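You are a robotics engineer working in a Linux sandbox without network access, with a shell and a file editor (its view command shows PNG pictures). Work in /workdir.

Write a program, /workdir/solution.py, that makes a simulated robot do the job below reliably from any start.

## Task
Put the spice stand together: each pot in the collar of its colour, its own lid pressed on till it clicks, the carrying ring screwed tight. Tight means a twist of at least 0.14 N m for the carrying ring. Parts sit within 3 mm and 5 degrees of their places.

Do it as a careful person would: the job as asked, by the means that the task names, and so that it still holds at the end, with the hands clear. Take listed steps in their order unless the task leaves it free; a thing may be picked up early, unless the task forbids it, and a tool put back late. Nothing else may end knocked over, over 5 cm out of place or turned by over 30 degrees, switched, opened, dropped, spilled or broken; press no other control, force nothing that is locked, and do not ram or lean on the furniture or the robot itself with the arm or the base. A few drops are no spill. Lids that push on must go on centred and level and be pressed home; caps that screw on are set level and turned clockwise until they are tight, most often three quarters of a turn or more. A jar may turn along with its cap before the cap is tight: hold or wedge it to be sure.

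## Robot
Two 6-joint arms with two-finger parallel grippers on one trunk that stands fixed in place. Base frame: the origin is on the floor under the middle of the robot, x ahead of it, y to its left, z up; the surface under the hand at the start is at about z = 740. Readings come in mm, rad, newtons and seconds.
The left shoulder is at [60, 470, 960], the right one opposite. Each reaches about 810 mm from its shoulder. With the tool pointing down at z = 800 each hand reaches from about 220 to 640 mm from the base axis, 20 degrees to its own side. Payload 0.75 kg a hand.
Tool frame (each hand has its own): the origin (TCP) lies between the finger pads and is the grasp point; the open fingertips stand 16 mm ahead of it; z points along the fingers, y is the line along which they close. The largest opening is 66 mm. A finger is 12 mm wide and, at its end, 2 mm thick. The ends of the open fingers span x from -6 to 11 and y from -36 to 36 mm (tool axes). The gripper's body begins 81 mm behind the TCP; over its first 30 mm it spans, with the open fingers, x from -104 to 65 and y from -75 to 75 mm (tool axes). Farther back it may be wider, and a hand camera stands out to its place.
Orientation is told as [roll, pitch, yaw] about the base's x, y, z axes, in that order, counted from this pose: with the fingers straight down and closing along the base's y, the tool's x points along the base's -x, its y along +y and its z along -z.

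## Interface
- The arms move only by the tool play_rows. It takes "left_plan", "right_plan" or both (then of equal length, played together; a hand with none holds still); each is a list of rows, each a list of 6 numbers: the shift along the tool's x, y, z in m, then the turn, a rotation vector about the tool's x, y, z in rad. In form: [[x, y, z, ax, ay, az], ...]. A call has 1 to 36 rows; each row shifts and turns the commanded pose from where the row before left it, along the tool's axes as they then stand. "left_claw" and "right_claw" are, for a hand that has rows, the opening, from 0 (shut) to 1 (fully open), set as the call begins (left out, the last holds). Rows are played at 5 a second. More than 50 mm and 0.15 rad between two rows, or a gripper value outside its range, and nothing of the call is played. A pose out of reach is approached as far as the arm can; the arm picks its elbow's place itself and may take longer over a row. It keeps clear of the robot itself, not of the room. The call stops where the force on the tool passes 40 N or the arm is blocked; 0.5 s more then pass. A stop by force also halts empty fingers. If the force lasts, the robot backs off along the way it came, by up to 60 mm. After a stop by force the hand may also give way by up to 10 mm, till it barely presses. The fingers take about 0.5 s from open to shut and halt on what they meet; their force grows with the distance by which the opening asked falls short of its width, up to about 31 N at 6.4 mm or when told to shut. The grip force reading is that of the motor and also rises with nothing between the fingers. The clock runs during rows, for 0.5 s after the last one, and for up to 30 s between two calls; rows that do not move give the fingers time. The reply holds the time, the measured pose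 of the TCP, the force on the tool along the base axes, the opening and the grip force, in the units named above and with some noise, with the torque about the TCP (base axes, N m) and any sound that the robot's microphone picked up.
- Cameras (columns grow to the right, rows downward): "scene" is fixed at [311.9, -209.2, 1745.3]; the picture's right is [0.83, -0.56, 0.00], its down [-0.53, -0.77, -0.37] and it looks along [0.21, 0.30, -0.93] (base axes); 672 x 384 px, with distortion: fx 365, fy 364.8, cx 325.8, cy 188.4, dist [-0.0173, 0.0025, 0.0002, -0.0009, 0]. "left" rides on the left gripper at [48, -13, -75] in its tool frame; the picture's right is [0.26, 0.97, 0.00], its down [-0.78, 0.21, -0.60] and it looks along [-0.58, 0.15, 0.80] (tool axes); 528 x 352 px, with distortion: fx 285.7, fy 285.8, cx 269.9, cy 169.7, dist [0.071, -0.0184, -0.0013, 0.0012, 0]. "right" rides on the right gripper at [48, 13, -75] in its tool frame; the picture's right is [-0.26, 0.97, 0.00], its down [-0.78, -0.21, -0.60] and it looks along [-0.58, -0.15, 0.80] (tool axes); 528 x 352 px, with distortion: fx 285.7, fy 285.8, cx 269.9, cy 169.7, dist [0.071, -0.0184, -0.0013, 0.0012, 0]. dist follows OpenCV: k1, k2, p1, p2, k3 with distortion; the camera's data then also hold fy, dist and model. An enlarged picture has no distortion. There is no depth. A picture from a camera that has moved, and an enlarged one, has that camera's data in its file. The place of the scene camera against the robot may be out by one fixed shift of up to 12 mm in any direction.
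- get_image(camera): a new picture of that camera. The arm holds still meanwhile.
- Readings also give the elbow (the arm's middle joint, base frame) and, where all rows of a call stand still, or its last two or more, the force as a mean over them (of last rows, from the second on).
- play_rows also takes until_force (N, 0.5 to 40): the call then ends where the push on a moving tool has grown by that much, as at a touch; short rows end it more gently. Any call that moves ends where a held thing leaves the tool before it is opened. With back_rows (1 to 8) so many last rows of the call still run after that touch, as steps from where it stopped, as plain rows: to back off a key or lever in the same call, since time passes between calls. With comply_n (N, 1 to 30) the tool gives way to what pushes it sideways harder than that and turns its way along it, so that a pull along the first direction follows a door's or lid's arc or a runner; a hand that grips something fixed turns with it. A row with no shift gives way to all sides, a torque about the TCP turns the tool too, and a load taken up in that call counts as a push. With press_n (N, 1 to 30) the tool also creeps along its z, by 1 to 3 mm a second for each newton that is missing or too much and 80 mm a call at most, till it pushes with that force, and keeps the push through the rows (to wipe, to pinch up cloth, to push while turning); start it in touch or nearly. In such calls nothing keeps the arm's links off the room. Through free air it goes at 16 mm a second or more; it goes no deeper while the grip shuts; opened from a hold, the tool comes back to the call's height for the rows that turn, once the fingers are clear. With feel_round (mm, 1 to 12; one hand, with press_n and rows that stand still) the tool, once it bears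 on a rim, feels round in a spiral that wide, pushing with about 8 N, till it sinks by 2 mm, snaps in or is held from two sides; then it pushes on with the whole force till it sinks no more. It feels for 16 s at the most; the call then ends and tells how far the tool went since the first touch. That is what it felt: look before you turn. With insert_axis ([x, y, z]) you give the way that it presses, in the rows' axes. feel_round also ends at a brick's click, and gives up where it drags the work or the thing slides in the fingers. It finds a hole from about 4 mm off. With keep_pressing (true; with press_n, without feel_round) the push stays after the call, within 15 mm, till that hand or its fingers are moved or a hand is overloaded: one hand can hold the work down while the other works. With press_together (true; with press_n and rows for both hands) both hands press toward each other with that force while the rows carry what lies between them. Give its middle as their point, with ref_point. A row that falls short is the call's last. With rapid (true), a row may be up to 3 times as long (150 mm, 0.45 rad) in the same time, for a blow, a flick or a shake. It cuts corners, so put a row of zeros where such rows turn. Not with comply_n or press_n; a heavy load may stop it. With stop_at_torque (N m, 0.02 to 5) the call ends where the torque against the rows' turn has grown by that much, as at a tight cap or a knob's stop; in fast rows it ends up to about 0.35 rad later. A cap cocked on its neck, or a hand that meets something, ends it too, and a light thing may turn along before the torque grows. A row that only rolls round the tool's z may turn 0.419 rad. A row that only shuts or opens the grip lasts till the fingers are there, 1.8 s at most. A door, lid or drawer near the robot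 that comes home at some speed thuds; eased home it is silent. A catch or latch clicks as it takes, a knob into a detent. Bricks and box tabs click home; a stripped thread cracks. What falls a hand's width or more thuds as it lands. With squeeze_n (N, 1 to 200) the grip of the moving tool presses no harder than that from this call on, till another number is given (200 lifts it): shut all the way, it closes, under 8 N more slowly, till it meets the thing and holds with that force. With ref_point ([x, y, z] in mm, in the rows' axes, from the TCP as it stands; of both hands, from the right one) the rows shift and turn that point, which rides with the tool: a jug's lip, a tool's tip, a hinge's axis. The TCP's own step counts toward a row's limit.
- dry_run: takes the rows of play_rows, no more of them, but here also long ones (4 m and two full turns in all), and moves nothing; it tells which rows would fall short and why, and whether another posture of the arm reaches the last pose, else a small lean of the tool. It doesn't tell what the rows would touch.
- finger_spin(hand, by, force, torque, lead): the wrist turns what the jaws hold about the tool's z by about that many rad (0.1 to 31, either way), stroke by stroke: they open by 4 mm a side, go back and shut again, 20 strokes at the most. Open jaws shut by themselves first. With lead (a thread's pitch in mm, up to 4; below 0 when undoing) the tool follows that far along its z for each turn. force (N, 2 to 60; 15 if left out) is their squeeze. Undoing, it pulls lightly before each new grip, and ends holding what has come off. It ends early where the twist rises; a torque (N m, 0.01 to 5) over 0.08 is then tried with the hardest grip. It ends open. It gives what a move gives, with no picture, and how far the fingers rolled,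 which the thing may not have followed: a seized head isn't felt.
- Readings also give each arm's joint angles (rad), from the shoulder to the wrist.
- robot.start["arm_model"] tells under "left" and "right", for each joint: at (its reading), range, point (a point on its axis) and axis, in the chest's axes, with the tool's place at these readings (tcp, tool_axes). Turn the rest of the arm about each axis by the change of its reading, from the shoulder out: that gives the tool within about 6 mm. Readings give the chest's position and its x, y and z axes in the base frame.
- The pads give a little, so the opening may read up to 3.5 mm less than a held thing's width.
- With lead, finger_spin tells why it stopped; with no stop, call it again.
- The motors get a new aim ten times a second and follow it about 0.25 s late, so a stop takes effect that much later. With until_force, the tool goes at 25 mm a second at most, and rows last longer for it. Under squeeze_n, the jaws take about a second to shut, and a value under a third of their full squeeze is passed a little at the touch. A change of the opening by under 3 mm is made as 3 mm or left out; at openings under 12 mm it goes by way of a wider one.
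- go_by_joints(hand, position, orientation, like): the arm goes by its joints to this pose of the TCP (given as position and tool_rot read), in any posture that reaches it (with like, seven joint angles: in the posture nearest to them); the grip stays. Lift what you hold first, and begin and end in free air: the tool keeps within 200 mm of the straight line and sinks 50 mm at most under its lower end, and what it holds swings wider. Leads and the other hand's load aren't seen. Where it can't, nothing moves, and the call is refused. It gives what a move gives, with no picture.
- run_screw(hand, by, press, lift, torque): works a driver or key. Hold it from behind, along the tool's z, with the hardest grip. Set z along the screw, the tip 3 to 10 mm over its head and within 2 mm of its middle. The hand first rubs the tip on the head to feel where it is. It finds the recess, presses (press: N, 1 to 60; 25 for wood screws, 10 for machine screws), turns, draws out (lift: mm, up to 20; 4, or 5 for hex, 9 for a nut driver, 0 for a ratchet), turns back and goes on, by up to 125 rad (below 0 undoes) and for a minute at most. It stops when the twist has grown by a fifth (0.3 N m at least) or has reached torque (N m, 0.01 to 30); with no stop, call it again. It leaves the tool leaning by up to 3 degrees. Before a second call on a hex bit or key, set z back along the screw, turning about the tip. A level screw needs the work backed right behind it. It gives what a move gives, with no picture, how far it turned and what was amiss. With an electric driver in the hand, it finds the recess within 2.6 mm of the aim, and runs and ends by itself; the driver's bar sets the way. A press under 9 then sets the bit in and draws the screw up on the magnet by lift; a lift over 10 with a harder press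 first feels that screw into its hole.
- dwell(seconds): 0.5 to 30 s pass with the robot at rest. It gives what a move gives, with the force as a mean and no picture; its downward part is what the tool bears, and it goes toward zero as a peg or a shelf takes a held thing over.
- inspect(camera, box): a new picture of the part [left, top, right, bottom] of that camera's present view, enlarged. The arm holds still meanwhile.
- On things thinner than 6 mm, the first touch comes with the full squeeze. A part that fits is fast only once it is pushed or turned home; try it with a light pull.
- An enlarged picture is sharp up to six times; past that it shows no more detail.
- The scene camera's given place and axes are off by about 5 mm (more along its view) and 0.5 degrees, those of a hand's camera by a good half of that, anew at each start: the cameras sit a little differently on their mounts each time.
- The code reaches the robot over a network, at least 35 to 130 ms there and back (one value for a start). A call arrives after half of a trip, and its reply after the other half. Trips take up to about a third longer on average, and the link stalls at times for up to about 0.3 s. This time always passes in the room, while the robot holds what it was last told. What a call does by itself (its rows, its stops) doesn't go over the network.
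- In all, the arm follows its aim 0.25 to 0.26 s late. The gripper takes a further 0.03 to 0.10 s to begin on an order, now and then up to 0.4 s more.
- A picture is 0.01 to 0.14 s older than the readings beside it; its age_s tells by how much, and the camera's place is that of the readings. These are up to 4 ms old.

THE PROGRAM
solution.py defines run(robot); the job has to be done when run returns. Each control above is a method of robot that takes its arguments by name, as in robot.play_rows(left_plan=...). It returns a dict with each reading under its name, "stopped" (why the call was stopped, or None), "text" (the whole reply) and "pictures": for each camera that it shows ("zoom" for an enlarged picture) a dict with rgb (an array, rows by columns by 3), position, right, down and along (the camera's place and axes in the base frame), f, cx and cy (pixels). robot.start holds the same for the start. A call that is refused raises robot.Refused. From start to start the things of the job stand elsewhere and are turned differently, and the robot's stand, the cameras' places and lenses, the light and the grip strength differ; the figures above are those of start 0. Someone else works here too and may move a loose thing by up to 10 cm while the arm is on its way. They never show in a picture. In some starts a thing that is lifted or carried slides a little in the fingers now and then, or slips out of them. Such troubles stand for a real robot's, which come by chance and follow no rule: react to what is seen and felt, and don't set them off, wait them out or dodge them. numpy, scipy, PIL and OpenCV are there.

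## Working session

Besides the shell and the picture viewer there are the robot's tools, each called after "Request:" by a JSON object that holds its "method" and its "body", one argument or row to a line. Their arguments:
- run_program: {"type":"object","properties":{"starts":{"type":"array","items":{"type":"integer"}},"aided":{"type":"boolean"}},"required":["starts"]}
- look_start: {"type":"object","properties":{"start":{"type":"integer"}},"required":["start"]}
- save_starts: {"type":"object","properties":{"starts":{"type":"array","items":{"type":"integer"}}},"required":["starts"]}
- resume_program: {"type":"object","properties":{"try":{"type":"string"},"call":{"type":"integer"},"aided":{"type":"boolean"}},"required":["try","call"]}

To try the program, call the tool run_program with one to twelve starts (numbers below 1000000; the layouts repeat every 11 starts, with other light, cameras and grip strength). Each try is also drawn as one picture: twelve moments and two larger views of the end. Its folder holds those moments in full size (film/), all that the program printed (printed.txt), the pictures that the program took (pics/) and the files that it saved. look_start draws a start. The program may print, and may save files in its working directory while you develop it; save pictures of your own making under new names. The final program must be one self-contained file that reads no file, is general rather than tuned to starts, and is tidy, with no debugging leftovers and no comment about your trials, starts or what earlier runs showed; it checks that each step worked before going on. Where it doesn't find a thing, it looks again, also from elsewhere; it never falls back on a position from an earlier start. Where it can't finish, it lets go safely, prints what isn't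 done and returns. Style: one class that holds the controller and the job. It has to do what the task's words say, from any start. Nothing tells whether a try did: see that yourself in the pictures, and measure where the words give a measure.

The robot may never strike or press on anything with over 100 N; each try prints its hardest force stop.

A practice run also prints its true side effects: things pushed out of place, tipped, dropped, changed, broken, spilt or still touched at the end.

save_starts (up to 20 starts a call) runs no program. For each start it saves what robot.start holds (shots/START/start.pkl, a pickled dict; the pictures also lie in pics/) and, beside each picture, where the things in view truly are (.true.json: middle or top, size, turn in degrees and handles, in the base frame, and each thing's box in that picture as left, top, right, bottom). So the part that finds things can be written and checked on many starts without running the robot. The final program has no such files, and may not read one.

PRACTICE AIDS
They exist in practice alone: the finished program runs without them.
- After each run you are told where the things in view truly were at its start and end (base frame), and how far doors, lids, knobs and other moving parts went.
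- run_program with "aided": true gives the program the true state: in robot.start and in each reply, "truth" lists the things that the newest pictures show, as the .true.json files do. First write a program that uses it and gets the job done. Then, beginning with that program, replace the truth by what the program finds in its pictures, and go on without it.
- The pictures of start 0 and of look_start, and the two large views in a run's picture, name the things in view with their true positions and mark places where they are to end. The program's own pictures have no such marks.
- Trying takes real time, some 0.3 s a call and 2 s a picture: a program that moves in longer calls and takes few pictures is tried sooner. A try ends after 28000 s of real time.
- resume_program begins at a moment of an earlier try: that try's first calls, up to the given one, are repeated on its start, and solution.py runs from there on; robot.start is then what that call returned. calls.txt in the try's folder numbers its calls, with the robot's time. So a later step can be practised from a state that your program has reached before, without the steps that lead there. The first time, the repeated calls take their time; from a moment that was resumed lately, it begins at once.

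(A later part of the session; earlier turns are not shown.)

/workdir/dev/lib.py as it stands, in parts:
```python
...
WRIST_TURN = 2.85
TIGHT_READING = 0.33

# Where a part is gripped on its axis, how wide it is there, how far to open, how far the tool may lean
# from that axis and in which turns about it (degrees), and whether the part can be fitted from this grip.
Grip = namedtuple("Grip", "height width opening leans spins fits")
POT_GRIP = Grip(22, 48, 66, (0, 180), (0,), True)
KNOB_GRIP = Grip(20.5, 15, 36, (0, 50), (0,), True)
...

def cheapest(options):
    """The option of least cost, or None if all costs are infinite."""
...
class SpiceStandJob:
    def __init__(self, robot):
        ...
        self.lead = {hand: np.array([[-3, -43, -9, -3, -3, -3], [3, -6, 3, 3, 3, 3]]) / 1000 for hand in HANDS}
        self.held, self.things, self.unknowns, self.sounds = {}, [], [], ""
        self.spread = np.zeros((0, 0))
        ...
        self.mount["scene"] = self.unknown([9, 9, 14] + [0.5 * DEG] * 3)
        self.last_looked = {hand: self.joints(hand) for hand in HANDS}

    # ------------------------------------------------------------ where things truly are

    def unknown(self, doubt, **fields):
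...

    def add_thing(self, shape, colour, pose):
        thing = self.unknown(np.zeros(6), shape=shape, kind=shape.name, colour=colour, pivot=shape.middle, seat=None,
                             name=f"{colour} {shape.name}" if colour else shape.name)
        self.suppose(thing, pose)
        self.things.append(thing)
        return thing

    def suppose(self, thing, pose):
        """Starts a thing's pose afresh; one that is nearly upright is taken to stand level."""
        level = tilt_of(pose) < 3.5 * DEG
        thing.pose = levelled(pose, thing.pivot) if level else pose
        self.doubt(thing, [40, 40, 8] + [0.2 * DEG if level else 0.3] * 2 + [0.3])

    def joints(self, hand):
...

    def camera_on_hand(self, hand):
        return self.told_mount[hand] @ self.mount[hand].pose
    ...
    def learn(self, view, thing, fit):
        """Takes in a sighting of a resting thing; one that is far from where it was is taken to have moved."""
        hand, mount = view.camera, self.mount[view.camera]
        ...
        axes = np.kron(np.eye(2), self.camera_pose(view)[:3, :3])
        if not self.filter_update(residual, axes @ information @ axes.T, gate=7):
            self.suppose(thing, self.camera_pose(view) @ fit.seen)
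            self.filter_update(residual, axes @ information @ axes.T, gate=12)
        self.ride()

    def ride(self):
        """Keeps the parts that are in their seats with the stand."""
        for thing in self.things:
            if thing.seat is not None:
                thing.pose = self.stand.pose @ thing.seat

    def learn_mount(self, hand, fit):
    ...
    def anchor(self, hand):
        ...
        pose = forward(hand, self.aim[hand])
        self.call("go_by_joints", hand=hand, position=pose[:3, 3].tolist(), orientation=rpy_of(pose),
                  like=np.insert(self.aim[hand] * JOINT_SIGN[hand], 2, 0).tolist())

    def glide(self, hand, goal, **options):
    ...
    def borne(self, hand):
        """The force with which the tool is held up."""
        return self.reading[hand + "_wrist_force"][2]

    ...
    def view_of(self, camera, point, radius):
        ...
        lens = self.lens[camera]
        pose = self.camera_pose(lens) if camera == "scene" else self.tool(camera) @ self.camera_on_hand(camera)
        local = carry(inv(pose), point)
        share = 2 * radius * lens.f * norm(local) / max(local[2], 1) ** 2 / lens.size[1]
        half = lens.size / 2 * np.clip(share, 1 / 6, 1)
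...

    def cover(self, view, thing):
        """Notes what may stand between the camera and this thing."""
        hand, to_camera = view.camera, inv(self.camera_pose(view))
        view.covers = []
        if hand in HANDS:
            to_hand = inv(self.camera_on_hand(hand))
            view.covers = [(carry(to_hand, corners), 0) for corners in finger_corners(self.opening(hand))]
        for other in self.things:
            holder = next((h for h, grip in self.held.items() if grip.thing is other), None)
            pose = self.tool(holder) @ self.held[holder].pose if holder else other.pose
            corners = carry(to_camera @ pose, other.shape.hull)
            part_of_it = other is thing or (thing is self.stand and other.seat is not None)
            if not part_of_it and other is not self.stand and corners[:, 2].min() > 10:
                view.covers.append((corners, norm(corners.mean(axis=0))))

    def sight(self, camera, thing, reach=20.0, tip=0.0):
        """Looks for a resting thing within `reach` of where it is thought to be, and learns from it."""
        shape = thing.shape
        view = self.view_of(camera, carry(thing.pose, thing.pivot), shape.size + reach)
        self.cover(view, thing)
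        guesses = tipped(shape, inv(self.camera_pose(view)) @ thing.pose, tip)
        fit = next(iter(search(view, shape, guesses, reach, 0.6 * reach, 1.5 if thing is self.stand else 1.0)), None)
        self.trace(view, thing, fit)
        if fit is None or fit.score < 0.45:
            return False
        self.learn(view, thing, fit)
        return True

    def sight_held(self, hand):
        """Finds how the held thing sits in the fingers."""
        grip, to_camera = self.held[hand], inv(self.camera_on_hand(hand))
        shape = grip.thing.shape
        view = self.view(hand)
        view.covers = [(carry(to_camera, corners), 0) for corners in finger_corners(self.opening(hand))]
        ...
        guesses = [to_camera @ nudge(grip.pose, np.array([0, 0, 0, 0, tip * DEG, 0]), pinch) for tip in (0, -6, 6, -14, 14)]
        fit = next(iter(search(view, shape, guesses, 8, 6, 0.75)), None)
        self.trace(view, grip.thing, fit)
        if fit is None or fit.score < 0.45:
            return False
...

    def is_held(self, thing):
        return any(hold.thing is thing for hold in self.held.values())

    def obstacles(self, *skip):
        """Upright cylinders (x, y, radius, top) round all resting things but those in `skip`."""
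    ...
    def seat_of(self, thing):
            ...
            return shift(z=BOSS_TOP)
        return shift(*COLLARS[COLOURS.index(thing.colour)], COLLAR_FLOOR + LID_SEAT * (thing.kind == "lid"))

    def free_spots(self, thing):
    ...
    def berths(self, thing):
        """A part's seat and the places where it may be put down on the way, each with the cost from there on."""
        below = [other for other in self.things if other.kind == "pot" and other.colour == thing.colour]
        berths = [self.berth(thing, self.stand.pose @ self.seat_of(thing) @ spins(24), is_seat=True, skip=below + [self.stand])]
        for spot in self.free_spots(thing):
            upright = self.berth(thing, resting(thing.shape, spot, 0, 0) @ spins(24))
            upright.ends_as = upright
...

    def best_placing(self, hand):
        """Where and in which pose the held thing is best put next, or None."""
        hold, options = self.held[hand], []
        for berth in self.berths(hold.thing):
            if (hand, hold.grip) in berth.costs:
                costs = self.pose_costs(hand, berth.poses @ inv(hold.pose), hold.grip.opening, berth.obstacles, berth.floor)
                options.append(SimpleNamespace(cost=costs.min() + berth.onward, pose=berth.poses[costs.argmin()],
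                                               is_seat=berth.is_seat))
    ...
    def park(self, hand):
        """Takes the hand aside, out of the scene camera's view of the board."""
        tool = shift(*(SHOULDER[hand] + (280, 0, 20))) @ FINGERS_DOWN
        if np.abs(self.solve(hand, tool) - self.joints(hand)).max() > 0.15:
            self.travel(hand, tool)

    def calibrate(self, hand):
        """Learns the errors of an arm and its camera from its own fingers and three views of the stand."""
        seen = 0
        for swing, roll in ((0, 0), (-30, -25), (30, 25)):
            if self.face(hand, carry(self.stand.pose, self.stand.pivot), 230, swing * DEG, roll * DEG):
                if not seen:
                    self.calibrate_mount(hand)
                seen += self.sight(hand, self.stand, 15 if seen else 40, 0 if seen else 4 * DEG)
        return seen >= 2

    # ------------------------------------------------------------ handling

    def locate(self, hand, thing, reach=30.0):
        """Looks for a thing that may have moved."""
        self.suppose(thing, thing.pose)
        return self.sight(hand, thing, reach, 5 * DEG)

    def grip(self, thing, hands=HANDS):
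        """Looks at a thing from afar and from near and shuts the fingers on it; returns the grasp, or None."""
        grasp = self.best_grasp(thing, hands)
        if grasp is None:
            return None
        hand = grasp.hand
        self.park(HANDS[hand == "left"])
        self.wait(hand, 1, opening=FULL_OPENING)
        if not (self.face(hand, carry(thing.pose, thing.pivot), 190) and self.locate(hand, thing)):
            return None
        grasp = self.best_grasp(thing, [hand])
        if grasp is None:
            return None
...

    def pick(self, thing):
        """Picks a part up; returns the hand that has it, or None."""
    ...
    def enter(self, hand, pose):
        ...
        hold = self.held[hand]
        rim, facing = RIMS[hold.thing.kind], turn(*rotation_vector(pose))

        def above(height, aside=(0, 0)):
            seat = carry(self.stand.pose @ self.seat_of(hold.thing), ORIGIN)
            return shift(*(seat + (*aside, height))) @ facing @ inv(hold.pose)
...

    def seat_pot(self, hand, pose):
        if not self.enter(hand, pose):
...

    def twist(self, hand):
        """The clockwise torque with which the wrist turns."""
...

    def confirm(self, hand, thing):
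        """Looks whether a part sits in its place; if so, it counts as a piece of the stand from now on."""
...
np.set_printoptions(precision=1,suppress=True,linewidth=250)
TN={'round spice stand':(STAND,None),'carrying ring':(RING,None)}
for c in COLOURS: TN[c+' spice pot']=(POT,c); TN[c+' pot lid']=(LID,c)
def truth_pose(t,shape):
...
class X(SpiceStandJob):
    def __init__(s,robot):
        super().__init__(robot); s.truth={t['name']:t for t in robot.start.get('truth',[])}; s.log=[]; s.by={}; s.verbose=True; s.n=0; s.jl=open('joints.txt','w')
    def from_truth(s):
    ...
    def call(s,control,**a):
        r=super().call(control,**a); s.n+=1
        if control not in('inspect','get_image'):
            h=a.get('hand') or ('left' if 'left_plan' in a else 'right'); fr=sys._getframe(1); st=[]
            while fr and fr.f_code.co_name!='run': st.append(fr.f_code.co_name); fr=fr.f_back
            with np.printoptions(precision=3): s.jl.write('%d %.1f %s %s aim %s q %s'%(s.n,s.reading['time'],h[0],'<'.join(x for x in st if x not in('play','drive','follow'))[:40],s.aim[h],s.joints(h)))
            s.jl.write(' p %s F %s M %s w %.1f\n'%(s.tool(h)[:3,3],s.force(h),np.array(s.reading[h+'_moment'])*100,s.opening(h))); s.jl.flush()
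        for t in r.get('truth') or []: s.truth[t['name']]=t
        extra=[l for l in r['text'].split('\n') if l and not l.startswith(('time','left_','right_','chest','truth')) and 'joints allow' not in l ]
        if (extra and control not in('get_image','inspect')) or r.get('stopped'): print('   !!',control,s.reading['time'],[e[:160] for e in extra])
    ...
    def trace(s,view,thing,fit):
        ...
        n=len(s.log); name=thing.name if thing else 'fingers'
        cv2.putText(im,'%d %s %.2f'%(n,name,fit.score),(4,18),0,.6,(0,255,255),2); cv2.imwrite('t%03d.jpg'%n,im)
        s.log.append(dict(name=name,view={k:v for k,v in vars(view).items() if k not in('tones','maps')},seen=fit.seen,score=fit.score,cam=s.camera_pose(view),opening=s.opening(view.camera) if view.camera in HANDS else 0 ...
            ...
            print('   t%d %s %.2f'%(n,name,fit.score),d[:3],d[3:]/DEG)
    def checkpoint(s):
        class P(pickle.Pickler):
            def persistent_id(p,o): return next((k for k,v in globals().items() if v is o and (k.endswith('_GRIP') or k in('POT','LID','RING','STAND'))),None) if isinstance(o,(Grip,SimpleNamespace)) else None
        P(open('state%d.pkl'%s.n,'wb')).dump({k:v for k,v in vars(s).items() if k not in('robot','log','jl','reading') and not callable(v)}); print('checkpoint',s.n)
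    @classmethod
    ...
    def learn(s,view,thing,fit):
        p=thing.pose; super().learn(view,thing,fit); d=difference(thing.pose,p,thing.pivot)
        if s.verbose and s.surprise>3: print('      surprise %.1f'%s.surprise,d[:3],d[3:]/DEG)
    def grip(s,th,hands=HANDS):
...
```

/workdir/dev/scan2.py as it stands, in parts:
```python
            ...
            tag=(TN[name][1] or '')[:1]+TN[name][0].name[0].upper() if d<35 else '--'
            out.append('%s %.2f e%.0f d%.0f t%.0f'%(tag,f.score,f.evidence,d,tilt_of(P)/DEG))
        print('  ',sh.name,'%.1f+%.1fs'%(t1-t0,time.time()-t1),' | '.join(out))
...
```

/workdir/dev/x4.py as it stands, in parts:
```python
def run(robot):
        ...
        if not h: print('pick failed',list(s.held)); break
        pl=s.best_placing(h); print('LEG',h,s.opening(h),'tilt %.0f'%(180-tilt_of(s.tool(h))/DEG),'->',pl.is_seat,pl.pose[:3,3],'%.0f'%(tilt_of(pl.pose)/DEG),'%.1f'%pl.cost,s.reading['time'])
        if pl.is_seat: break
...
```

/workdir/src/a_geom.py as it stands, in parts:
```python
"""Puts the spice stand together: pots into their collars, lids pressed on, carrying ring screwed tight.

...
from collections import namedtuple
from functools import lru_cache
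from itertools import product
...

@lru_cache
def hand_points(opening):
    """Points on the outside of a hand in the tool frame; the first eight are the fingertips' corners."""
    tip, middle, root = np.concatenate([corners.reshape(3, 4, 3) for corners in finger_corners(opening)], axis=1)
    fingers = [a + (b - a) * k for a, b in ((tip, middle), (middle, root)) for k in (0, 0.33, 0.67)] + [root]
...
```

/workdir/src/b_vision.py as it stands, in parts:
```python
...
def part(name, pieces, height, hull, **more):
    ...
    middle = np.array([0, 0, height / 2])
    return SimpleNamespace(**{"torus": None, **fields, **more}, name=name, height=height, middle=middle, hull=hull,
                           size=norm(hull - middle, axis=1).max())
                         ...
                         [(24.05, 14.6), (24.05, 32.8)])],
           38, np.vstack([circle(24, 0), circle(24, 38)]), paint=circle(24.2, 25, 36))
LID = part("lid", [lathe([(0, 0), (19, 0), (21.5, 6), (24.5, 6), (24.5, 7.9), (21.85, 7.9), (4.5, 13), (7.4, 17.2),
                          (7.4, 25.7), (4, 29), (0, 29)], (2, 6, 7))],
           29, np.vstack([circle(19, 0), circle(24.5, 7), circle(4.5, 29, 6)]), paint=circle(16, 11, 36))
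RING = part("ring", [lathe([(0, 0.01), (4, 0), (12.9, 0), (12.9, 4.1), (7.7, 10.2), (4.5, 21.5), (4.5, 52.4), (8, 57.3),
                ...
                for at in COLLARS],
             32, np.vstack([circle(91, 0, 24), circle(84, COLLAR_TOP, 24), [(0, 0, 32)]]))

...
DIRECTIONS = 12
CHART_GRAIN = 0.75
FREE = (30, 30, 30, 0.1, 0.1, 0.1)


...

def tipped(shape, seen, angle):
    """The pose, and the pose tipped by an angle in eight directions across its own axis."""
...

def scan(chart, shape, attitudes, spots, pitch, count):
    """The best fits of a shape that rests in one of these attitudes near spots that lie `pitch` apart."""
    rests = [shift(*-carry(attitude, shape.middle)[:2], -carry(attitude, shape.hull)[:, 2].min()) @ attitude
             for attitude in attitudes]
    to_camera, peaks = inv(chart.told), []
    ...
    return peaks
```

```bash
cd /workdir && python3 - <<'E'
def sub(p,pairs):
    s=open(p).read()
    for a,b in pairs:
        assert s.count(a)==1,(p,s.count(a),a)
        s=s.replace(a,b)
    open(p,'w').write(s)

# ---------------- vision
s=open('src/b_vision.py').read()
a=s.index('def scan(')
s=s[:a]+'''def scan(chart, shape, attitudes, spots, pitch, count):
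    """Fits of a shape that rests in one of these attitudes, at the `count` likeliest places near the spots."""
    rests = [shift(*-carry(attitude, shape.middle)[:2], -carry(attitude, shape.hull)[:, 2].min()) @ attitude
             for attitude in attitudes]
    to_camera, peaks, fits = inv(chart.told), [], []
    for seen in slide(chart, shape, [to_camera @ shift(*spot) @ rest for rest in rests for spot in spots], pitch / 2 + 2, 1.5):
        if all(norm(carry(seen, shape.middle) - carry(peak, shape.middle)) > 20 for peak in peaks):
            peaks.append(seen)
        if len(peaks) == count:
            break
    for seen in peaks:
        guesses = tipped(shape, seen, 10 * DEG) + [to_camera @ levelled(chart.told @ seen, shape.middle)]
        fits.append(strongest(search(chart, shape, guesses, 12, 0, 1.5, (30, 30, 1.5, 0.1, 0.1, 0.1)), chart.told))
    return fits


def tints(view, shape, seen):
    """For each painted patch of a shape its weighted hue, and the weight: how well the patch shows."""
    eye, rows = inv(seen)[:3, 3], []
    for points, normals in shape.paints:
        placed, facing = carry(seen, points), (normals * unit(eye - points)).sum(axis=1) - 0.15
        shown = (facing > 0) & ~self_hidden(shape, points, eye) & in_plain_sight(view, placed)
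        tones = sample(view.tones, project(view, placed))[0][shown]
        hue = np.median(tones - tones.mean(axis=1, keepdims=True), axis=0) if shown.any() else ORIGIN
        rows.append(np.r_[hue, 1] * facing[shown].sum())
    return np.reshape(rows, (-1, 4))


def colours_of(patches, choices):
    """Shares the colours out among patches with these summed tints; white goes to the least coloured."""
    hues = patches[:, :3] / np.maximum(patches[:, 3:], 1e-6)
    purity = np.column_stack([hues - np.maximum(np.roll(hues, 1, axis=1), np.roll(hues, 2, axis=1)), np.zeros(len(hues))])
    order = linear_sum_assignment(purity[:, [COLOURS.index(colour) for colour in choices]], maximize=True)[1]
    return [choices[k] for k in order]
'''
open('src/b_vision.py','w').write(s)
sub('src/b_vision.py',[
('{"torus": None, **fields','{"torus": None, "paints": [], **fields'),
('paint=circle(24.2, 25, 36))','paints=[(circle(24.2, 26, 36), circle(1, 0, 36))])'),
('paint=circle(16, 11, 36))','paints=[(circle(16, 11, 36), UP)])'),
('[(0, 0, 32)]]))','''[(0, 0, 32)]]),
             paints=[(np.vstack([circle(21, COLLAR_FLOOR, at=at), circle(26.6, COLLAR_TOP, at=at)]), UP) for at in COLLARS])'''),
('''def tipped(''','''def strongest(fits, camera):
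    """The fit with the most evidence, or None; one that stands level gets the benefit of the doubt."""
    return max(fits, key=lambda fit: fit.evidence * (1.15 if tilt_of(camera @ fit.seen) < LEVEL else 1), default=None)


def tipped('''),
("CHART_GRAIN = 0.75\n","CHART_GRAIN = 0.75\nLEVEL = 3.5 * DEG\n"),
])

# ---------------- controller
sub('src/c_ctrl.py',[
('''        self.last_looked = {hand: self.joints(hand) for hand in HANDS}
''','''        self.last_looked = {hand: self.joints(hand) for hand in HANDS}
        self.stand, *self.parts = [self.add_thing(shape) for shape in [STAND] + [POT] * 4 + [LID] * 4 + [RING]]
        self.home, self.collar_colours = None, None
'''),
('self.held, self.things, self.unknowns, self.sounds = {}, [], [], ""','self.held, self.unknowns, self.sounds = {}, [], ""'),
('''    def add_thing(self, shape, colour, pose):
        thing = self.unknown(np.zeros(6), shape=shape, kind=shape.name, colour=colour, pivot=shape.middle, seat=None,
                             name=f"{colour} {shape.name}" if colour else shape.name)
        self.suppose(thing, pose)
        self.things.append(thing)
        return thing
''','''    def add_thing(self, shape):
        """A thing is `found` once its pose is roughly known, and `checked` once a hand's camera has seen it there."""
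        return self.unknown(np.zeros(6), shape=shape, kind=shape.name, pivot=shape.middle, found=False, checked=False,
                            colour=None, tints=np.zeros((len(shape.paints), 4)), seat=None, failures=0)
'''),
('''        level = tilt_of(pose) < 3.5 * DEG
        thing.pose = levelled(pose, thing.pivot) if level else pose
        self.doubt(thing, [40, 40, 8] + [0.2 * DEG if level else 0.3] * 2 + [0.3])
''','''        if thing is self.stand:
            thing.pose = shift(*pose[:2, 3], BOARD_Z) @ turn(z=heading(pose[:3, 0]))
            self.doubt(thing, [40, 40, 0.3, 0.001, 0.001, 0.3])
        elif tilt_of(pose) < LEVEL:
            thing.pose = levelled(pose, thing.pivot)
            self.doubt(thing, [40, 40, 8, 0.004, 0.004, 0.3])
        else:
            thing.pose = pose
            self.doubt(thing, [40, 40, 8, 0.3, 0.3, 0.3])
'''),
('''        """Takes in a sighting of a resting thing; one that is far from where it was is taken to have moved."""''',
 '''        """Takes in a sighting of a resting thing, which may have moved; False if the sighting makes no sense."""'''),
('''        if not self.filter_update(residual, axes @ information @ axes.T, gate=7):
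            self.suppose(thing, self.camera_pose(view) @ fit.seen)
            self.filter_update(residual, axes @ information @ axes.T, gate=12)
        self.ride()
''','''        information = axes @ information @ axes.T
        sensible = self.filter_update(residual, information, gate=7)
        if not sensible:
            self.suppose(thing, self.camera_pose(view) @ fit.seen)
            sensible = self.filter_update(residual, information, gate=10)
        self.ride()
        return sensible
'''),
('''        for thing in self.things:
            if thing.seat is not None:
                thing.pose = self.stand.pose @ thing.seat
''','''        for thing in self.seated():
            thing.pose = self.stand.pose @ thing.seat

    def seated(self):
        return [thing for thing in self.parts if thing.seat is not None]

    def loose(self):
        return [thing for thing in self.parts if thing.seat is None]

    def standing_about(self):
        """The parts that rest at a known place."""
        return [thing for thing in self.parts if thing.found and all(hold.thing is not thing for hold in self.held.values())]
'''),
('''    def camera_on_hand(self, hand):''','''    def camera_now(self, camera):
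        return self.camera_pose(self.lens[camera]) if camera == "scene" else self.tool(camera) @ self.camera_on_hand(camera)

    def camera_on_hand(self, hand):'''),
('''        pose = self.camera_pose(lens) if camera == "scene" else self.tool(camera) @ self.camera_on_hand(camera)
        local = carry(inv(pose), point)
''','''        local = carry(inv(self.camera_now(camera)), point)
'''),
('''        self.call("go_by_joints", hand=hand, position=pose[:3, 3].tolist(), orientation=rpy_of(pose),
                  like=np.insert(self.aim[hand] * JOINT_SIGN[hand], 2, 0).tolist())
''','''        with suppress(self.robot.Refused):
            self.call("go_by_joints", hand=hand, position=pose[:3, 3].tolist(), orientation=rpy_of(pose),
                      like=np.insert(self.aim[hand] * JOINT_SIGN[hand], 2, 0).tolist())
'''),
])
s=open('src/c_ctrl.py').read()
a=s.index('    def cover('); b=s.index('    def sight_held(')
s=s[:a]+'''    def cover(self, view, thing):
        """Notes what may stand between the camera and this thing."""
        hand, to_camera = view.camera, inv(self.camera_pose(view))
        if hand in HANDS:
            to_hand = inv(self.camera_on_hand(hand))
            view.covers = [(carry(to_hand, corners), 0) for corners in finger_corners(self.opening(hand))]
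        if thing is not self.stand:
            view.screen = self.stand.shape, inv(to_camera @ self.stand.pose)
        others = [(other.shape, other.pose) for other in self.standing_about()
                  if other is not thing and (other.seat is None or other.kind == "ring")]
        others += [(hold.thing.shape, self.tool(holder) @ hold.pose) for holder, hold in self.held.items()]
        for shape, pose in others:
            corners = carry(to_camera @ pose, shape.hull)
            if corners[:, 2].min() > 10:
                view.covers.append((corners, norm(corners.mean(axis=0))))

    def sight(self, camera, thing, reach=20.0, tips=()):
        """Looks for a resting thing within `reach` of its supposed pose, also tipped by `tips` degrees, and learns from it."""
        shape = thing.shape
        view = self.view_of(camera, carry(thing.pose, thing.pivot), shape.size + reach)
        self.cover(view, thing)
        pose = self.camera_pose(view)
        rest = levelled(thing.pose, thing.pivot) if tilt_of(thing.pose) < 50 * DEG else thing.pose
        guesses = [thing.pose] + [guess for tip in tips for guess in tipped(shape, rest, tip * DEG)]
        fit = strongest(search(view, shape, inv(pose) @ guesses, reach, 0.6 * reach, 1.5 if thing is self.stand else 1.0), pose)
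        self.trace(view, thing, fit)
        if fit is None or fit.score < LEAST_SCORE or not self.learn(view, thing, fit):
            return False
        if shape.paints:
            thing.tints += tints(view, shape, fit.seen)
        return True

'''+s[b:]
s=s.replace('''        fit = next(iter(search(view, shape, guesses, 8, 6, 0.75)), None)
        self.trace(view, grip.thing, fit)
        if fit is None or fit.score < 0.45:''','''        fit = strongest(search(view, shape, guesses, 8, 6, 0.75), self.camera_now(hand))
        self.trace(view, grip.thing, fit)
        if fit is None or fit.score < LEAST_SCORE:''')
s=s.replace("TIGHT_READING = 0.33\n",'''TIGHT_READING = 0.33
LEAST_SCORE = 0.45
WORKING_REACH = 566.0
MOST_FAILURES = 6
WORK_AREA = ((240, 780), (-540, 600))
''')
s=s.replace('''

@lru_cache
def grasp_poses''','''
# The tilts at which a thing may be found, each with the steps and the range of its turns (all in degrees).
ATTITUDES = {"stand": ((0, 10, 90),), "pot": ((0, 1, 1), (22, 60, 360), (90, 20, 360), (180, 1, 1)),
             "lid": ((0, 1, 1), (22, 60, 360), (134, 30, 360)), "ring": ((0, 30, 180), (95.4, 8, 360))}


@lru_cache
def grasp_poses''')
s=s.replace('''def cheapest(''','''def attitudes(kind, yaw=0.0):
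    return [turn(z=yaw + (spin - (span - step) / 2) * DEG) @ turn(x=tilt * DEG)
            for tilt, step, span in ATTITUDES[kind] for spin in range(0, span, step)]


def grid(pitch):
    """Points at the board's height all over the work area."""
    return np.array(list(product(*(np.arange(low, high + 1, pitch) for low, high in WORK_AREA), [BOARD_Z])))


def cheapest(''')
open('src/c_ctrl.py','w').write(s)
sub('src/a_geom.py',[("from functools","from contextlib import suppress\nfrom functools")])

# ---------------- planning
sub('src/d_plan.py',[
('''    def is_held(self, thing):
        return any(hold.thing is thing for hold in self.held.values())

''',''),
('''        for thing in self.things:
            if self.is_held(thing) or any(thing is other for other in skip):''','''        for thing in [self.stand] + self.standing_about():
            if any(thing is other for other in skip):'''),
('''        return shift(*COLLARS[COLOURS.index(thing.colour)], COLLAR_FLOOR + LID_SEAT * (thing.kind == "lid"))
''','''        if thing.kind == "lid" and self.pot_under(thing):
            return shift(*self.pot_under(thing)[0].seat[:2, 3], COLLAR_FLOOR + LID_SEAT)
        return shift(*COLLARS[self.collar_colours.index(thing.colour)], COLLAR_FLOOR + LID_SEAT * (thing.kind == "lid"))

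    def pot_under(self, thing):
        """A list of the seated pot of this thing's colour, if there is one."""
        return [other for other in self.seated() if other.kind == "pot" and other.colour == thing.colour]
'''),
('''        below = [other for other in self.things if other.kind == "pot" and other.colour == thing.colour]
        berths = [self.berth(thing, self.stand.pose @ self.seat_of(thing) @ spins(24), is_seat=True, skip=below + [self.stand])]
''','''        berths = [self.berth(thing, self.stand.pose @ self.seat_of(thing) @ spins(24), is_seat=True,
                             skip=self.pot_under(thing) + [self.stand])]
'''),
('''    def best_placing(self, hand):
        """Where and in which pose the held thing is best put next, or None."""
        hold, options = self.held[hand], []
        for berth in self.berths(hold.thing):
            if (hand, hold.grip) in berth.costs:
''','''    def best_placing(self, hand, aside=False):
        """Where and in which pose the held thing is best put next, or None; `aside` rules out its seat."""
        hold, options = self.held[hand], []
        for berth in self.berths(hold.thing)[aside:]:
            if (hand, hold.grip) in berth.costs:
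'''),
('cost=costs.min() + berth.onward, pose','cost=costs.min() + min(berth.onward, 100), pose'),
('''        tool = shift(*(SHOULDER[hand] + (280, 0, 20))) @ FINGERS_DOWN
        if np.abs(self.solve(hand, tool) - self.joints(hand)).max() > 0.15:
            self.travel(hand, tool)
''','''        tool = shift(*(SHOULDER[hand] + (280, 0, 20))) @ FINGERS_DOWN
        if self.home is None:
            self.follow(hand, [self.solve(hand, tool)], rest=2)
        elif np.abs(self.solve(hand, tool) - self.joints(hand)).max() > 0.15:
            self.travel(hand, tool)

    def take_turn(self, hand):
        """Makes room for a hand to work, and opens it."""
        self.park(HANDS[hand == "left"])
        if self.opening(hand) < FULL_OPENING - 2:
            self.wait(hand, 1, opening=FULL_OPENING)

    def nearer_hand(self, thing):
        return min(HANDS, key=lambda hand: norm(thing.pose[:3, 3] - SHOULDER[hand]))
'''),
('''        seen = 0
        for swing''','''        self.take_turn(hand)
        seen = 0
        for swing'''),
('15 if seen else 40, 0 if seen else 4 * DEG)','15 if seen else 40, () if seen else (4,))'),
('''    def locate(self, hand, thing, reach=30.0):
        """Looks for a thing that may have moved."""
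        self.suppose(thing, thing.pose)
        return self.sight(hand, thing, reach, 5 * DEG)
''','''    def locate(self, hand, thing, reach=30.0):
        """Looks for a thing that may have moved or tipped."""
        self.suppose(thing, thing.pose)
        return self.sight(hand, thing, reach, () if thing is self.stand else (10, 22))

    def visit(self, hand, thing):
        """Has a good look at a thing, from another side too if it doesn't show from the first."""
        self.take_turn(hand)
        thing.checked = any(self.face(hand, carry(thing.pose, thing.pivot), 190, swing * DEG, swing * DEG)
                            and self.locate(hand, thing) for swing in (0, 30))
        return thing.checked
'''),
('''        self.park(HANDS[hand == "left"])
        self.wait(hand, 1, opening=FULL_OPENING)
        if not (self.face(hand, carry(thing.pose, thing.pivot), 190) and self.locate(hand, thing)):
            return None
        grasp = self.best_grasp(thing, [hand])
''','''        grasp = self.best_grasp(thing, [hand]) if self.visit(hand, thing) else None
'''),
])
s=open('src/d_plan.py').read()
a=s.index('    def pick('); 
s=s[:a]+'''    def take(self, thing):
        """Grips a part; returns the hand that has it, or None."""
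        grasp = self.grip(thing)
        if grasp is None:
            return None
        in_hand = inv(self.tool(grasp.hand)) @ thing.pose
        in_hand = shift(y=-carry(in_hand, (0, 0, grasp.grip.height))[1]) @ in_hand
        self.held[grasp.hand] = SimpleNamespace(thing=thing, pose=in_hand, grip=grasp.grip)
        return grasp.hand

    def lift(self, hand):
        self.glide(hand, shift(z=LIFT) @ self.tool(hand), pace=20)
        return self.holding(hand) and (self.sight_held(hand) or self.holding(hand))

    def holding(self, hand):
        return self.opening(hand) > 0.45 * self.held[hand].grip.width

    def let_go(self, hand, opening=None):
        """Opens the fingers and draws them back."""
        if hand in self.held:
            hold = self.held.pop(hand)
            self.suppose(hold.thing, self.tool(hand) @ hold.pose)
            opening = hold.grip.opening
        self.wait(hand, 4, opening=opening)
        tool = self.tool(hand)
        self.glide(hand, tool @ shift(z=-25), pace=15, rest=0)
        self.glide(hand, tool @ NEAR_LOOK)

    def put_down(self, hand, pose):
        """Sets the held part down on the table."""
        hold = self.held[hand]
        if not (self.travel(hand, shift(z=LIFT) @ pose @ inv(hold.pose)) and self.holding(hand)):
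            return False
        self.glide(hand, shift(z=20) @ pose @ inv(hold.pose))
        if not self.holding(hand):
            return False
        self.sight_held(hand)
        goal = pose @ inv(hold.pose)
        self.settle(hand, shift(z=7) @ goal, 3, 3)
        self.glide(hand, shift(z=-2) @ goal, free=False, pace=4, rest=2)
        self.let_go(hand)
        return self.locate(hand, hold.thing, 12)

    def unload(self):
        """Empties the hands after a step has failed: what is still held is put down, what fell is lost."""
        for hand, hold in list(self.held.items()):
            if self.holding(hand):
                height = BOARD_Z + 100 - carry(self.tool(hand) @ hold.pose, hold.thing.shape.hull)[:, 2].min()
                self.glide(hand, shift(z=max(height, 0)) @ self.tool(hand), pace=20)
                placing = self.best_placing(hand, aside=True)
                if placing:
                    self.put_down(hand, placing.pose)
            if hand in self.held:
                if self.holding(hand):
                    self.glide(hand, shift(z=-110) @ self.tool(hand), free=False, pace=5, until_force=10)
                self.let_go(hand)
                hold.thing.checked = False
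'''
open('src/d_plan.py','w').write(s)

# ---------------- seating
sub('src/e_seat.py',[
])
s=open('src/e_seat.py').read()
a=s.index('    def seat_pot('); b=s.index('    def twist(')
s=s[:a]+'''    def set_in(self, hand):
        """Lowers the pot until it stands on its collar's floor."""
        tool = self.tool(hand)
        height = carry(inv(self.stand.pose) @ tool, self.held[hand].pose[:3, 3])[2] - COLLAR_FLOOR
        self.glide(hand, shift(z=-height - 3) @ tool, free=False, pace=5)
        return True

    def press_on(self, hand):
        """Presses the lid down ever harder until it clicks."""
        unloaded = self.aim[hand]
        for _ in range(14):
            self.note("press", hand, self.stand.pose @ self.seat_of(self.held[hand].thing) @ inv(self.held[hand].pose))
            if "snap" in self.sounds or self.borne(hand) > 32 or not self.press(hand, 3.5):
                break
        self.drive(hand, [unloaded], 8)
        return "snap" in self.sounds

'''+s[b:]
a=s.index('    def confirm(')
s=s[:a]+'''    def in_place(self, thing, high=0.0):
        """Whether a part's pose is that of its seat, or up to `high` mm above it."""
        seat = inv(self.stand.pose) @ thing.pose
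        miss = seat[:3, 3] - self.seat_of(thing)[:3, 3]
        return norm(miss[:2]) < 3.5 and -3.5 < miss[2] < 3 + high and tilt_of(seat) < 5 * DEG

    def confirm(self, hand, thing):
        """Looks whether a part sits in its place; if so, it counts as a piece of the stand from now on."""
        facing = turn(z=heading((inv(self.stand.pose) @ thing.pose)[:3, 0]))
        for swing in (None, 0, 30):
            if swing is not None:
                self.face(hand, carry(self.stand.pose, self.seat_of(thing)[:3, 3]), 200, swing * DEG, swing * DEG)
            self.shake_stand()
            self.suppose(thing, self.stand.pose @ self.seat_of(thing) @ facing)
            if self.sight(hand, self.stand, 10) and self.sight(hand, thing, 8):
                seat = inv(self.stand.pose) @ thing.pose
                self.note("seat %s %s %.1f" % (thing.kind, seat[:3, 3] - self.seat_of(thing)[:3, 3], tilt_of(seat) / DEG), hand, self.tool(hand))
                if self.in_place(thing):
                    thing.seat = shift(z=self.seat_of(thing)[2, 3] - seat[2, 3]) @ levelled(seat)
                    self.stand.shape = loaded(STAND, [(other.shape, other.seat[:3, 3]) for other in self.seated()
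                                                      if other.kind != "ring"])
                    self.ride()
                    return True
        return False

    def advance(self, thing, aside=False):
        """Takes a part and fits it, or else puts it where it can be taken on from."""
        hand = self.take(thing)
        if hand is None:
            return False
        self.sounds = ""
        if aside or not self.in_place(thing, 4):
            placing = self.lift(hand) and self.best_placing(hand, aside)
            if not placing:
                return False
            if not placing.is_seat:
                return self.put_down(hand, placing.pose)
            if not self.enter(hand, placing.pose):
                return False
        fast = {"pot": self.set_in, "lid": self.press_on, "ring": self.screw}[thing.kind](hand)
        self.let_go(hand)
        return fast and self.confirm(hand, thing)
'''
s=s.replace('''        rim, facing = RIMS[hold.thing.kind], turn(*rotation_vector(pose))
''','''        rim, facing = RIMS[hold.thing.kind], turn(*rotation_vector(pose))
        if hold.thing.kind == "ring":
            facing = turn(z=self.solve(hand, pose @ inv(hold.pose))[5] + WRIST_TURN) @ facing
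''')
open('src/e_seat.py','w').write(s)

open('src/f_job.py','w').write('''
    # ------------------------------------------------------------ finding things

    def chart(self, camera):
        """A top view of as much of the work area as a camera takes in, with the spots to search and their pitch."""
        lens, pose = self.lens[camera], self.camera_now(camera)
        pitch = max(30.0, 0.06 * (pose[2, 3] - BOARD_Z))
        pixels = project(lens, carry(inv(pose), grid(pitch)))
        inside = ((pixels > -15) & (pixels < lens.size + 15)).all(axis=1)
        tile = lens.size / (3.5 if camera == "scene" else 1)
        corners = product(*(np.linspace(0, size - side, int(size / side - 1e-6) + 1 + (size > side)) for size, side in zip(lens.size, tile)))
        views = [self.view(camera, np.r_[corner, corner + tile]) for corner in corners
                 if (np.abs(pixels[inside] - corner - tile / 2) < tile / 2).all(axis=1).any()]
        return views, grid(pitch)[inside], pitch

    def find_stand(self, camera, views, spots, pitch):
        chart = chart_of(views, self.camera_now(camera), grid(pitch))
        fits = scan(chart, self.stand.shape, attitudes("stand", heading(self.stand.pose[:3, 0])), spots, pitch, 2)
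        fit = strongest(fits, chart.told)
        if fit is None or fit.score < 0.4:
            return False
        self.suppose(self.stand, chart.told @ fit.seen)
        self.ride()
        return self.sight(camera, self.stand, 15)

    def find_parts(self, camera, views, spots, pitch):
        """Matches the loose parts with what shows in a top view."""
        chart = chart_of(views, self.camera_now(camera), grid(pitch))
        sought = [thing for thing in self.loose() if camera == "scene" or not thing.found]
        taken = [carry(thing.pose, thing.pivot) for thing in self.loose() if not any(thing is other for other in sought)]
        spots = spots[norm((spots - self.stand.pose[:3, 3])[:, :2], axis=1) > 91 - pitch / 2]
        candidates = []
        for shape in (POT, LID, RING):
            if any(thing.shape is shape for thing in sought):
                candidates += [(fit.evidence, shape, chart.told @ fit.seen) for fit in
                               scan(chart, shape, attitudes(shape.name), spots, pitch, 18) if fit.score > LEAST_SCORE]
        poses = {"pot": [], "lid": [], "ring": []}
        for evidence, shape, pose in sorted(candidates, key=lambda candidate: -candidate[0]):
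            middle = carry(pose, shape.middle)
            if (evidence > 55 and len(poses[shape.name]) < sum(thing.shape is shape for thing in sought)
                    and norm((middle - self.stand.pose[:3, 3])[:2]) > 95 and all(norm((middle - other)[:2]) > 36 for other in taken)):
                taken.append(middle)
                poses[shape.name].append(pose)
        for kind, found in poses.items():
            self.match([thing for thing in sought if thing.kind == kind], found)

    def match(self, things, poses):
        """Gives each pose to the nearest of these like things; one that has moved has to be checked anew."""
        gaps = np.array([[norm((carry(pose, thing.pivot) - carry(thing.pose, thing.pivot))[:2]) for pose in poses]
                         for thing in things]).reshape(len(things), len(poses))
        pairs = dict(zip(*linear_sum_assignment(np.sqrt(gaps))))
        for index, thing in enumerate(things):
            thing.found = index in pairs
            if not (thing.found and thing.checked and gaps[index, pairs[index]] < 18):
                thing.checked, thing.tints = False, 0 * thing.tints
                if thing.found:
                    self.suppose(thing, poses[pairs[index]])

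    def survey(self):
        """Finds the stand and the loose parts with the scene camera, and with the hands' cameras what that misses."""
        for hand in HANDS:
            self.park(hand)
        pictures = self.chart("scene")
        self.stand.found = self.find_stand("scene", *pictures)
        if not self.stand.found:
            return False
        if self.home is None:
            self.home = self.stand.pose.copy()
        self.find_parts("scene", *pictures)
        return True

    def check_parts(self):
        """Looks at each newly found part from near by, and tells the colours apart."""
        for thing in sorted(self.loose(), key=lambda thing: thing.pose[1, 3]):
            if thing.found and not thing.checked:
                thing.found = self.visit(self.nearer_hand(thing), thing)
        self.collar_colours = colours_of(self.stand.tints, COLOURS)
        for kind in ("pot", "lid"):
            things = [thing for thing in self.loose() if thing.kind == kind]
            used = [thing.colour for thing in self.seated() if thing.kind == kind]
            if things:
                colours = colours_of(np.vstack([thing.tints for thing in things]), [c for c in COLOURS if c not in used])
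                for thing, colour in zip(things, colours):
                    thing.colour = colour
        return all(thing.found for thing in self.loose())

    # ------------------------------------------------------------ moving the stand

    def blockers(self, goal):
        """The loose parts that the stand would touch on its way to a point."""
        way = np.linspace(self.stand.pose[:2, 3], goal[:2], 12)
        return [thing for thing in self.loose() if thing.found
                and cdist(carry(thing.pose, thing.shape.hull)[:, :2], way).min() < 98]

    def far_off(self):
        return norm((self.stand.pose[:3, 3] - SHOULDER[self.nearer_hand(self.stand)])[:2]) > WORKING_REACH + 5

    def draw_near(self):
        """Takes one step toward having the stand where a hand can work on it from straight above."""
        hand, here = self.nearer_hand(self.stand), self.stand.pose[:3, 3]
        bearings = heading(here - SHOULDER[hand]) + np.linspace(-0.2, 0.2, 41)
        goals = [np.r_[SHOULDER[hand][:2] + WORKING_REACH * np.array([np.cos(a), np.sin(a)]), here[2]] for a in bearings]
        goal = min(goals, key=lambda goal: norm(goal - here) + 300 * len(self.blockers(goal))
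                   + 30 * max(abs(goal[0] - self.home[0, 3] + 20) - 45, 0))
        if self.blockers(goal):
            return self.advance(self.blockers(goal)[0], aside=True)
        if self.grip(self.stand, [hand]) is None:
            return False
        way, start = goal - self.stand.pose[:3, 3], self.tool(hand)
        self.glide(hand, shift(*way[:2] / np.ceil(norm(way) / 40)) @ start, free=False, pace=12)
        self.stand.pose = shift(*difference(self.tool(hand), start)[:2]) @ self.stand.pose
        self.ride()
        self.let_go(hand, STUD_GRIP.opening)
        return self.locate(hand, self.stand)

    def put_back(self):
        """Pushes the stand toward where it stood, by its rim and with both open fingers."""
        hand = self.nearer_hand(self.stand)
        if not self.visit(hand, self.stand):
            return False
        way = (self.home - self.stand.pose)[:3, 3] * (1, 1, 0)
        facing = turn(z=heading(way)) @ turn(y=-25 * DEG) @ FINGERS_DOWN @ shift(*-FINGERTIP)
        start, end = (shift(*(at - gap * unit(way) + 3 * UP)) @ facing
                      for at, gap in ((self.stand.pose[:3, 3], 105), (self.home[:3, 3], 100)))
        if self.blockers(self.home[:3, 3]) or not np.isfinite(self.strain(hand, np.array([start, end]))).all():
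            return False
        if not self.travel(hand, shift(z=40) @ start):
            return False
        self.settle(hand, start, 3, 1.5)
        self.glide(hand, end, free=False, pace=8)
        self.glide(hand, start, pace=20) if norm(way) < 30 else self.glide(hand, shift(*(-20 * unit(way) + 10 * UP)) @ end)
        self.glide(hand, shift(z=60) @ self.tool(hand))
        self.stand.pose = shift(*(way - 12 * unit(way))) @ self.stand.pose
        self.ride()
        return self.visit(hand, self.stand)

    # ------------------------------------------------------------ the job

    def next_part(self):
        """Pots come first, then their lids, then the ring; among like parts, the one that has failed least."""
        ready = [thing for thing in self.loose() if thing.failures < MOST_FAILURES
                 and (thing.kind != "lid" or self.pot_under(thing))]
        return min(ready, key=lambda thing: (list(RIMS).index(thing.kind), not thing.found, thing.failures), default=None)

    def assemble(self):
        in_doubt = False
        for _ in range(80):
            self.step_done()
            if in_doubt:
                self.survey()
            self.check_parts()
            thing = self.next_part()
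            if thing is None:
                return
            if self.far_off() and self.stand.failures < 4:
                thing, done = self.stand, self.draw_near()
            else:
                done = thing.found and self.advance(thing)
            in_doubt = not done
            if in_doubt:
                thing.failures += 1
                self.unload()
                thing.checked = False

    def step_done(self):
        pass

    def strayed(self):
        return norm((self.stand.pose - self.home)[:2, 3])

    def run(self):
        for hand in HANDS:
            self.anchor(hand)
        if self.survey():
            self.calibrate("left")
            self.calibrate("right")
            self.assemble()
            for _ in range(3):
                if self.strayed() > 35:
                    self.put_back()
        for hand in HANDS:
            self.park(hand)
''')
E
cat > dev/xbase.py <<'E'

import pickle,time,sys
np.set_printoptions(precision=1,suppress=True,linewidth=250)
TN={'round spice stand':(STAND,None),'carrying ring':(RING,None)}
for c in COLOURS: TN[c+' spice pot']=(POT,c); TN[c+' pot lid']=(LID,c)
def truth_pose(t,shape):
    T=shift(*t['centre'])@turn(z=t['yaw']*DEG)
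    if shape is RING: T=T@turn(x=t['tilt']*DEG)
    return T@shift(*-shape.middle)
def nm(t): return (t.colour+' ' if t.colour else '')+t.kind
class X(SpiceStandJob):
    def __init__(s,robot):
        super().__init__(robot); s.truth={t['name']:t for t in robot.start.get('truth',[])}; s.log=[]; s.verbose=False; s.n=0; s.n0=0; s.jl=open('joints.txt','w'); s.dl=open('detail.txt','w')
    def p(s,*a,loud=False):
        print(*a,file=s.dl,flush=True)
        if loud or s.verbose: print(*a)
    def call(s,control,**a):
        r=super().call(control,**a); s.n+=1
        if control not in('inspect','get_image'):
            h=a.get('hand') or ('left' if 'left_plan' in a else 'right'); fr=sys._getframe(1); st=[]
            while fr and fr.f_code.co_name!='run': st.append(fr.f_code.co_name); fr=fr.f_back
            with np.printoptions(precision=3): s.jl.write('%d %.1f %s %s aim %s q %s'%(s.n,s.reading['time'],h[0],'<'.join(x for x in st if x not in('play','drive','follow'))[:40],s.aim[h],s.joints(h)))
            s.jl.write(' p %s F %s M %s w %.1f\n'%(s.tool(h)[:3,3],s.force(h),np.array(s.reading[h+'_moment'])*100,s.opening(h))); s.jl.flush()
        for t in r.get('truth') or []: s.truth[t['name']]=t
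        extra=[l for l in r['text'].split('\n') if l and not l.startswith(('time','left_','right_','chest','truth')) and 'joints allow' not in l ]
        if (extra and control not in('get_image','inspect')) or r.get('stopped'):
            t=str([e[:110] for e in extra]); s.p('   !!',s.n,control,s.reading['time'],t,loud=not any(k in t for k in('snap','torque')))
        return r
    def trace(s,view,thing,fit):
        if fit is None: s.p('   no fit'); return
        shape=thing.shape if thing else finger_shape(s.opening(view.camera))
        im=view.rgb[:,:,::-1].copy(); P,_=visible_outline(view,shape,fit.seen,2.5)
        for u in project(view,carry(fit.seen,P)) if len(P) else []: cv2.circle(im,(int(u[0]*16),int(u[1]*16)),14,(255,0,255),-1,cv2.LINE_AA,4)
        n=len(s.log); name=nm(thing) if thing else 'fingers'; who=sys._getframe(2).f_code.co_name; who=sys._getframe(1).f_code.co_name[5:]+'<'+who
        cv2.putText(im,'%s %.2f e%.0f'%(name,fit.score,fit.evidence),(70,18),0,.6,(0,255,255),2); cv2.imwrite('t%03d.jpg'%n,im)
        held=thing is not None and view.camera in s.held and s.held[view.camera].thing is thing
        was=None if thing is None else s.camera_pose(view)@inv(s.camera_on_hand(view.camera))@s.held[view.camera].pose if held else thing.pose
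        s.log.append(dict(name=name,who=who,view={k:v for k,v in vars(view).items() if k not in('tones','maps')},seen=fit.seen,score=fit.score,ev=fit.evidence,cam=s.camera_pose(view),was=was,opening=s.opening(view.camera) if view.camera in HANDS else 0,truth=dict(s.truth)))
        d=difference(s.camera_pose(view)@fit.seen,was,thing.pivot) if thing else difference(fit.seen,inv(s.camera_on_hand(view.camera)))
        s.p('   t%d #%d %s %s %s %.2f e%.0f'%(n,s.n,view.camera[0],who,name,fit.score,fit.evidence),d[:3],'tilt %.1f'%(tilt_of(s.camera_pose(view)@fit.seen)/DEG),loud=fit.score<.5)
    def checkpoint(s):
        class P(pickle.Pickler):
            def persistent_id(p,o): return next((k for k,v in globals().items() if v is o and (k.endswith('_GRIP') or k in('POT','LID','RING','STAND'))),None) if isinstance(o,(Grip,SimpleNamespace)) else None
        P(open('state%d.pkl'%s.n,'wb')).dump({k:v for k,v in vars(s).items() if k not in('robot','log','jl','dl','reading') and not callable(v)}); s.p('checkpoint',s.n)
    @classmethod
    def restore(c,robot,path):
        class U(pickle.Unpickler):
            def persistent_load(p,k): return globals()[k]
        s=c.__new__(c); vars(s).update(U(open(path,'rb')).load()); s.robot=robot; s.reading=robot.start; s.log=[]; s.jl=open('joints.txt','w'); s.dl=open('detail.txt','w'); return s
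    def save(s):
        for l in s.log: l['view']['rgb']=cv2.imencode('.jpg',l['view']['rgb'],[1,97])[1] if l['view']['rgb'].ndim==3 else l['view']['rgb']
        pickle.dump(s.log,open('log.pkl','wb'))
    def force(s,h): return np.array(s.reading[h+'_wrist_force'])
    def learn(s,view,thing,fit):
        p=thing.pose; ok=super().learn(view,thing,fit); d=difference(thing.pose,p,thing.pivot)
        if s.surprise>3.5 or not ok: s.p('      surprise %.1f'%s.surprise,ok,nm(thing),d[:3],d[3:]/DEG,loud=not ok)
        return ok
    def grip(s,th,hands=HANDS):
        g=super().grip(th,hands)
        if g: d=difference(s.tool(g.hand),th.pose@g.local,FINGERTIP); s.p('gripped',nm(th),g.hand,'cost %.1f tilt %.0f'%(g.cost,180-tilt_of(s.tool(g.hand))/DEG),'w',s.opening(g.hand),'miss',d[:3],d[3:]/DEG,'F',s.force(g.hand),'call',s.n)
        else: s.p('NO GRIP',nm(th),s.n,loud=True)
        return g
    def note(s,t,h,goal):
        d=difference(s.tool(h),goal,s.held[h].pose[:3,3] if h in s.held else ORIGIN); s.p('  ',t,d[:3],'F',s.force(h),'Mz',s.twist(h),'w',s.opening(h),'snap' if 'snap' in s.sounds else '',s.n)
    def calibrate(s,h):
        ok=super().calibrate(h); s.p('cal',h,ok,s.offsets[h].angles/DEG,s.base[h].pose[:3,3],s.mount[h].pose[:3,3],loud=not ok); return ok
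    def step_done(s): s.wait('left',1); s.checkpoint()
    def advance(s,th,aside=False):
        n=s.n; ok=super().advance(th,aside); s.p('ADV',nm(th),'ok' if ok else 'FAILED','seated' if th.seat is not None else '','#%d'%n,'%.0f'%s.reading['time'],loud=True); return ok
    def survey(s):
        ok=super().survey(); s.p('SURVEY',ok,'#%d'%s.n,'lost:',[nm(t) for t in s.loose() if not t.found],loud=True); s.p('   ',[(t.kind[0],carry(t.pose,t.pivot).round().tolist(),round(tilt_of(t.pose)/DEG)) for t in s.loose() if t.found]); return ok
    def check_parts(s):
        new=any(t.found and not t.checked for t in s.loose()); ok=super().check_parts()
        if new:
            s.p('collars',s.collar_colours,(s.stand.tints[:,:3]/s.stand.tints[:,3:]*100).round().tolist())
            for t in s.loose(): s.p('   ',nm(t),t.found,carry(t.pose,t.pivot),'tilt %.0f'%(tilt_of(t.pose)/DEG),(t.tints[:,:3]/(t.tints[:,3:]+1e-9)*100).round(),t.tints[:,3])
        return ok
    def put_back(s):
        ok=super().put_back(); s.p('BACK',ok,(s.stand.pose-s.home)[:2,3],loud=True); return ok
def load_view(l):
    v=SimpleNamespace(**l['view'])
    if v.rgb.ndim<3: v.rgb=cv2.imdecode(v.rgb,1)
    v.screen=getattr(v,'screen',None); v.tones=np.log(cv2.GaussianBlur(v.rgb.astype(np.float32),(0,0),0.6)+30); v.maps={}; return v
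def drawfit(v,shape,seen,k=1,gap=2.5):
    im=cv2.resize(v.rgb[:,:,::-1],None,fx=k,fy=k,interpolation=cv2.INTER_CUBIC); P,_=visible_outline(v,shape,seen,gap)
    for u in (project(v,carry(seen,P))+.5)*k-.5: cv2.circle(im,(int(u[0]*16),int(u[1]*16)),12,(255,0,255),-1,cv2.LINE_AA,4)
    return im
E
cat > dev/x9.py <<'E'

def run(robot):
    s=X(robot)
    try: s.run()
    finally: s.save()
E
src/build.sh x9; python3 -m pyflakes solution.py 2>/dev/null | head; cat > /tmp/t2.py <<'E'
import sys,pickle; sys.path.insert(0,'/workdir/dev')
from lib import *
L=pickle.load(open('/workdir/runs/029_start10/log.pkl','rb'))
l=L[28]; v=load_view(l); P=l['cam']@l['seen']; top=carry(P,(0,0,38)); g=shift(*top)@shift(z=-38)
for f in search(v,POT,inv(l['cam'])@tipped(POT,g,5*DEG),8,5): print('%.2f %.0f %.1f'%(f.score,f.evidence,tilt_of(l['cam']@f.seen)/DEG),end=' | ')
E
python3 /tmp/t2.py
```

```text
0.84 155 0.9 | 0.41 49 9.8 | 0.51 64 12.3 | 0.79 127 5.0 | 0.84 155 1.0 | 0.51 70 13.7 | 0.84 155 1.0 | 0.84 154 1.0 | 0.84 155 1.0 | 0.53 71 16.5 | 0.84 155 0.8 | 0.53 73 16.2 | 0.73 116 4.3 | 0.56 74 8.8 | 0.75 130 3.0 | 0.49 35 5.1 | 0.76 133 3.6 | 0.77 136 3.1 | 
```

```bash
cd /workdir && cat >> /tmp/t2.py <<'E'
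print()
for i in (25,26,27,28,29,30): l=L[i]; P=l['cam']@l['seen']; print(i,l['name'],P[:3,3],tilt_of(P)/DEG)
E
python3 /tmp/t2.py | tail -6
```

```text
25 stand [512.6 132.2 750.9] 0.07469900046888756
26 green pot [548.6  92.2 783.5] 2.0097722908408207
27 stand [512.4 132.6 750.6] 0.1742002646609005
28 green pot [540.5  89.9 760.4] 16.260529625975174
29 green pot [544.4  93.2 760.9] 10.116781110529992
30 green pot [543.2  93.9 764.8] 8.264367109562759
```

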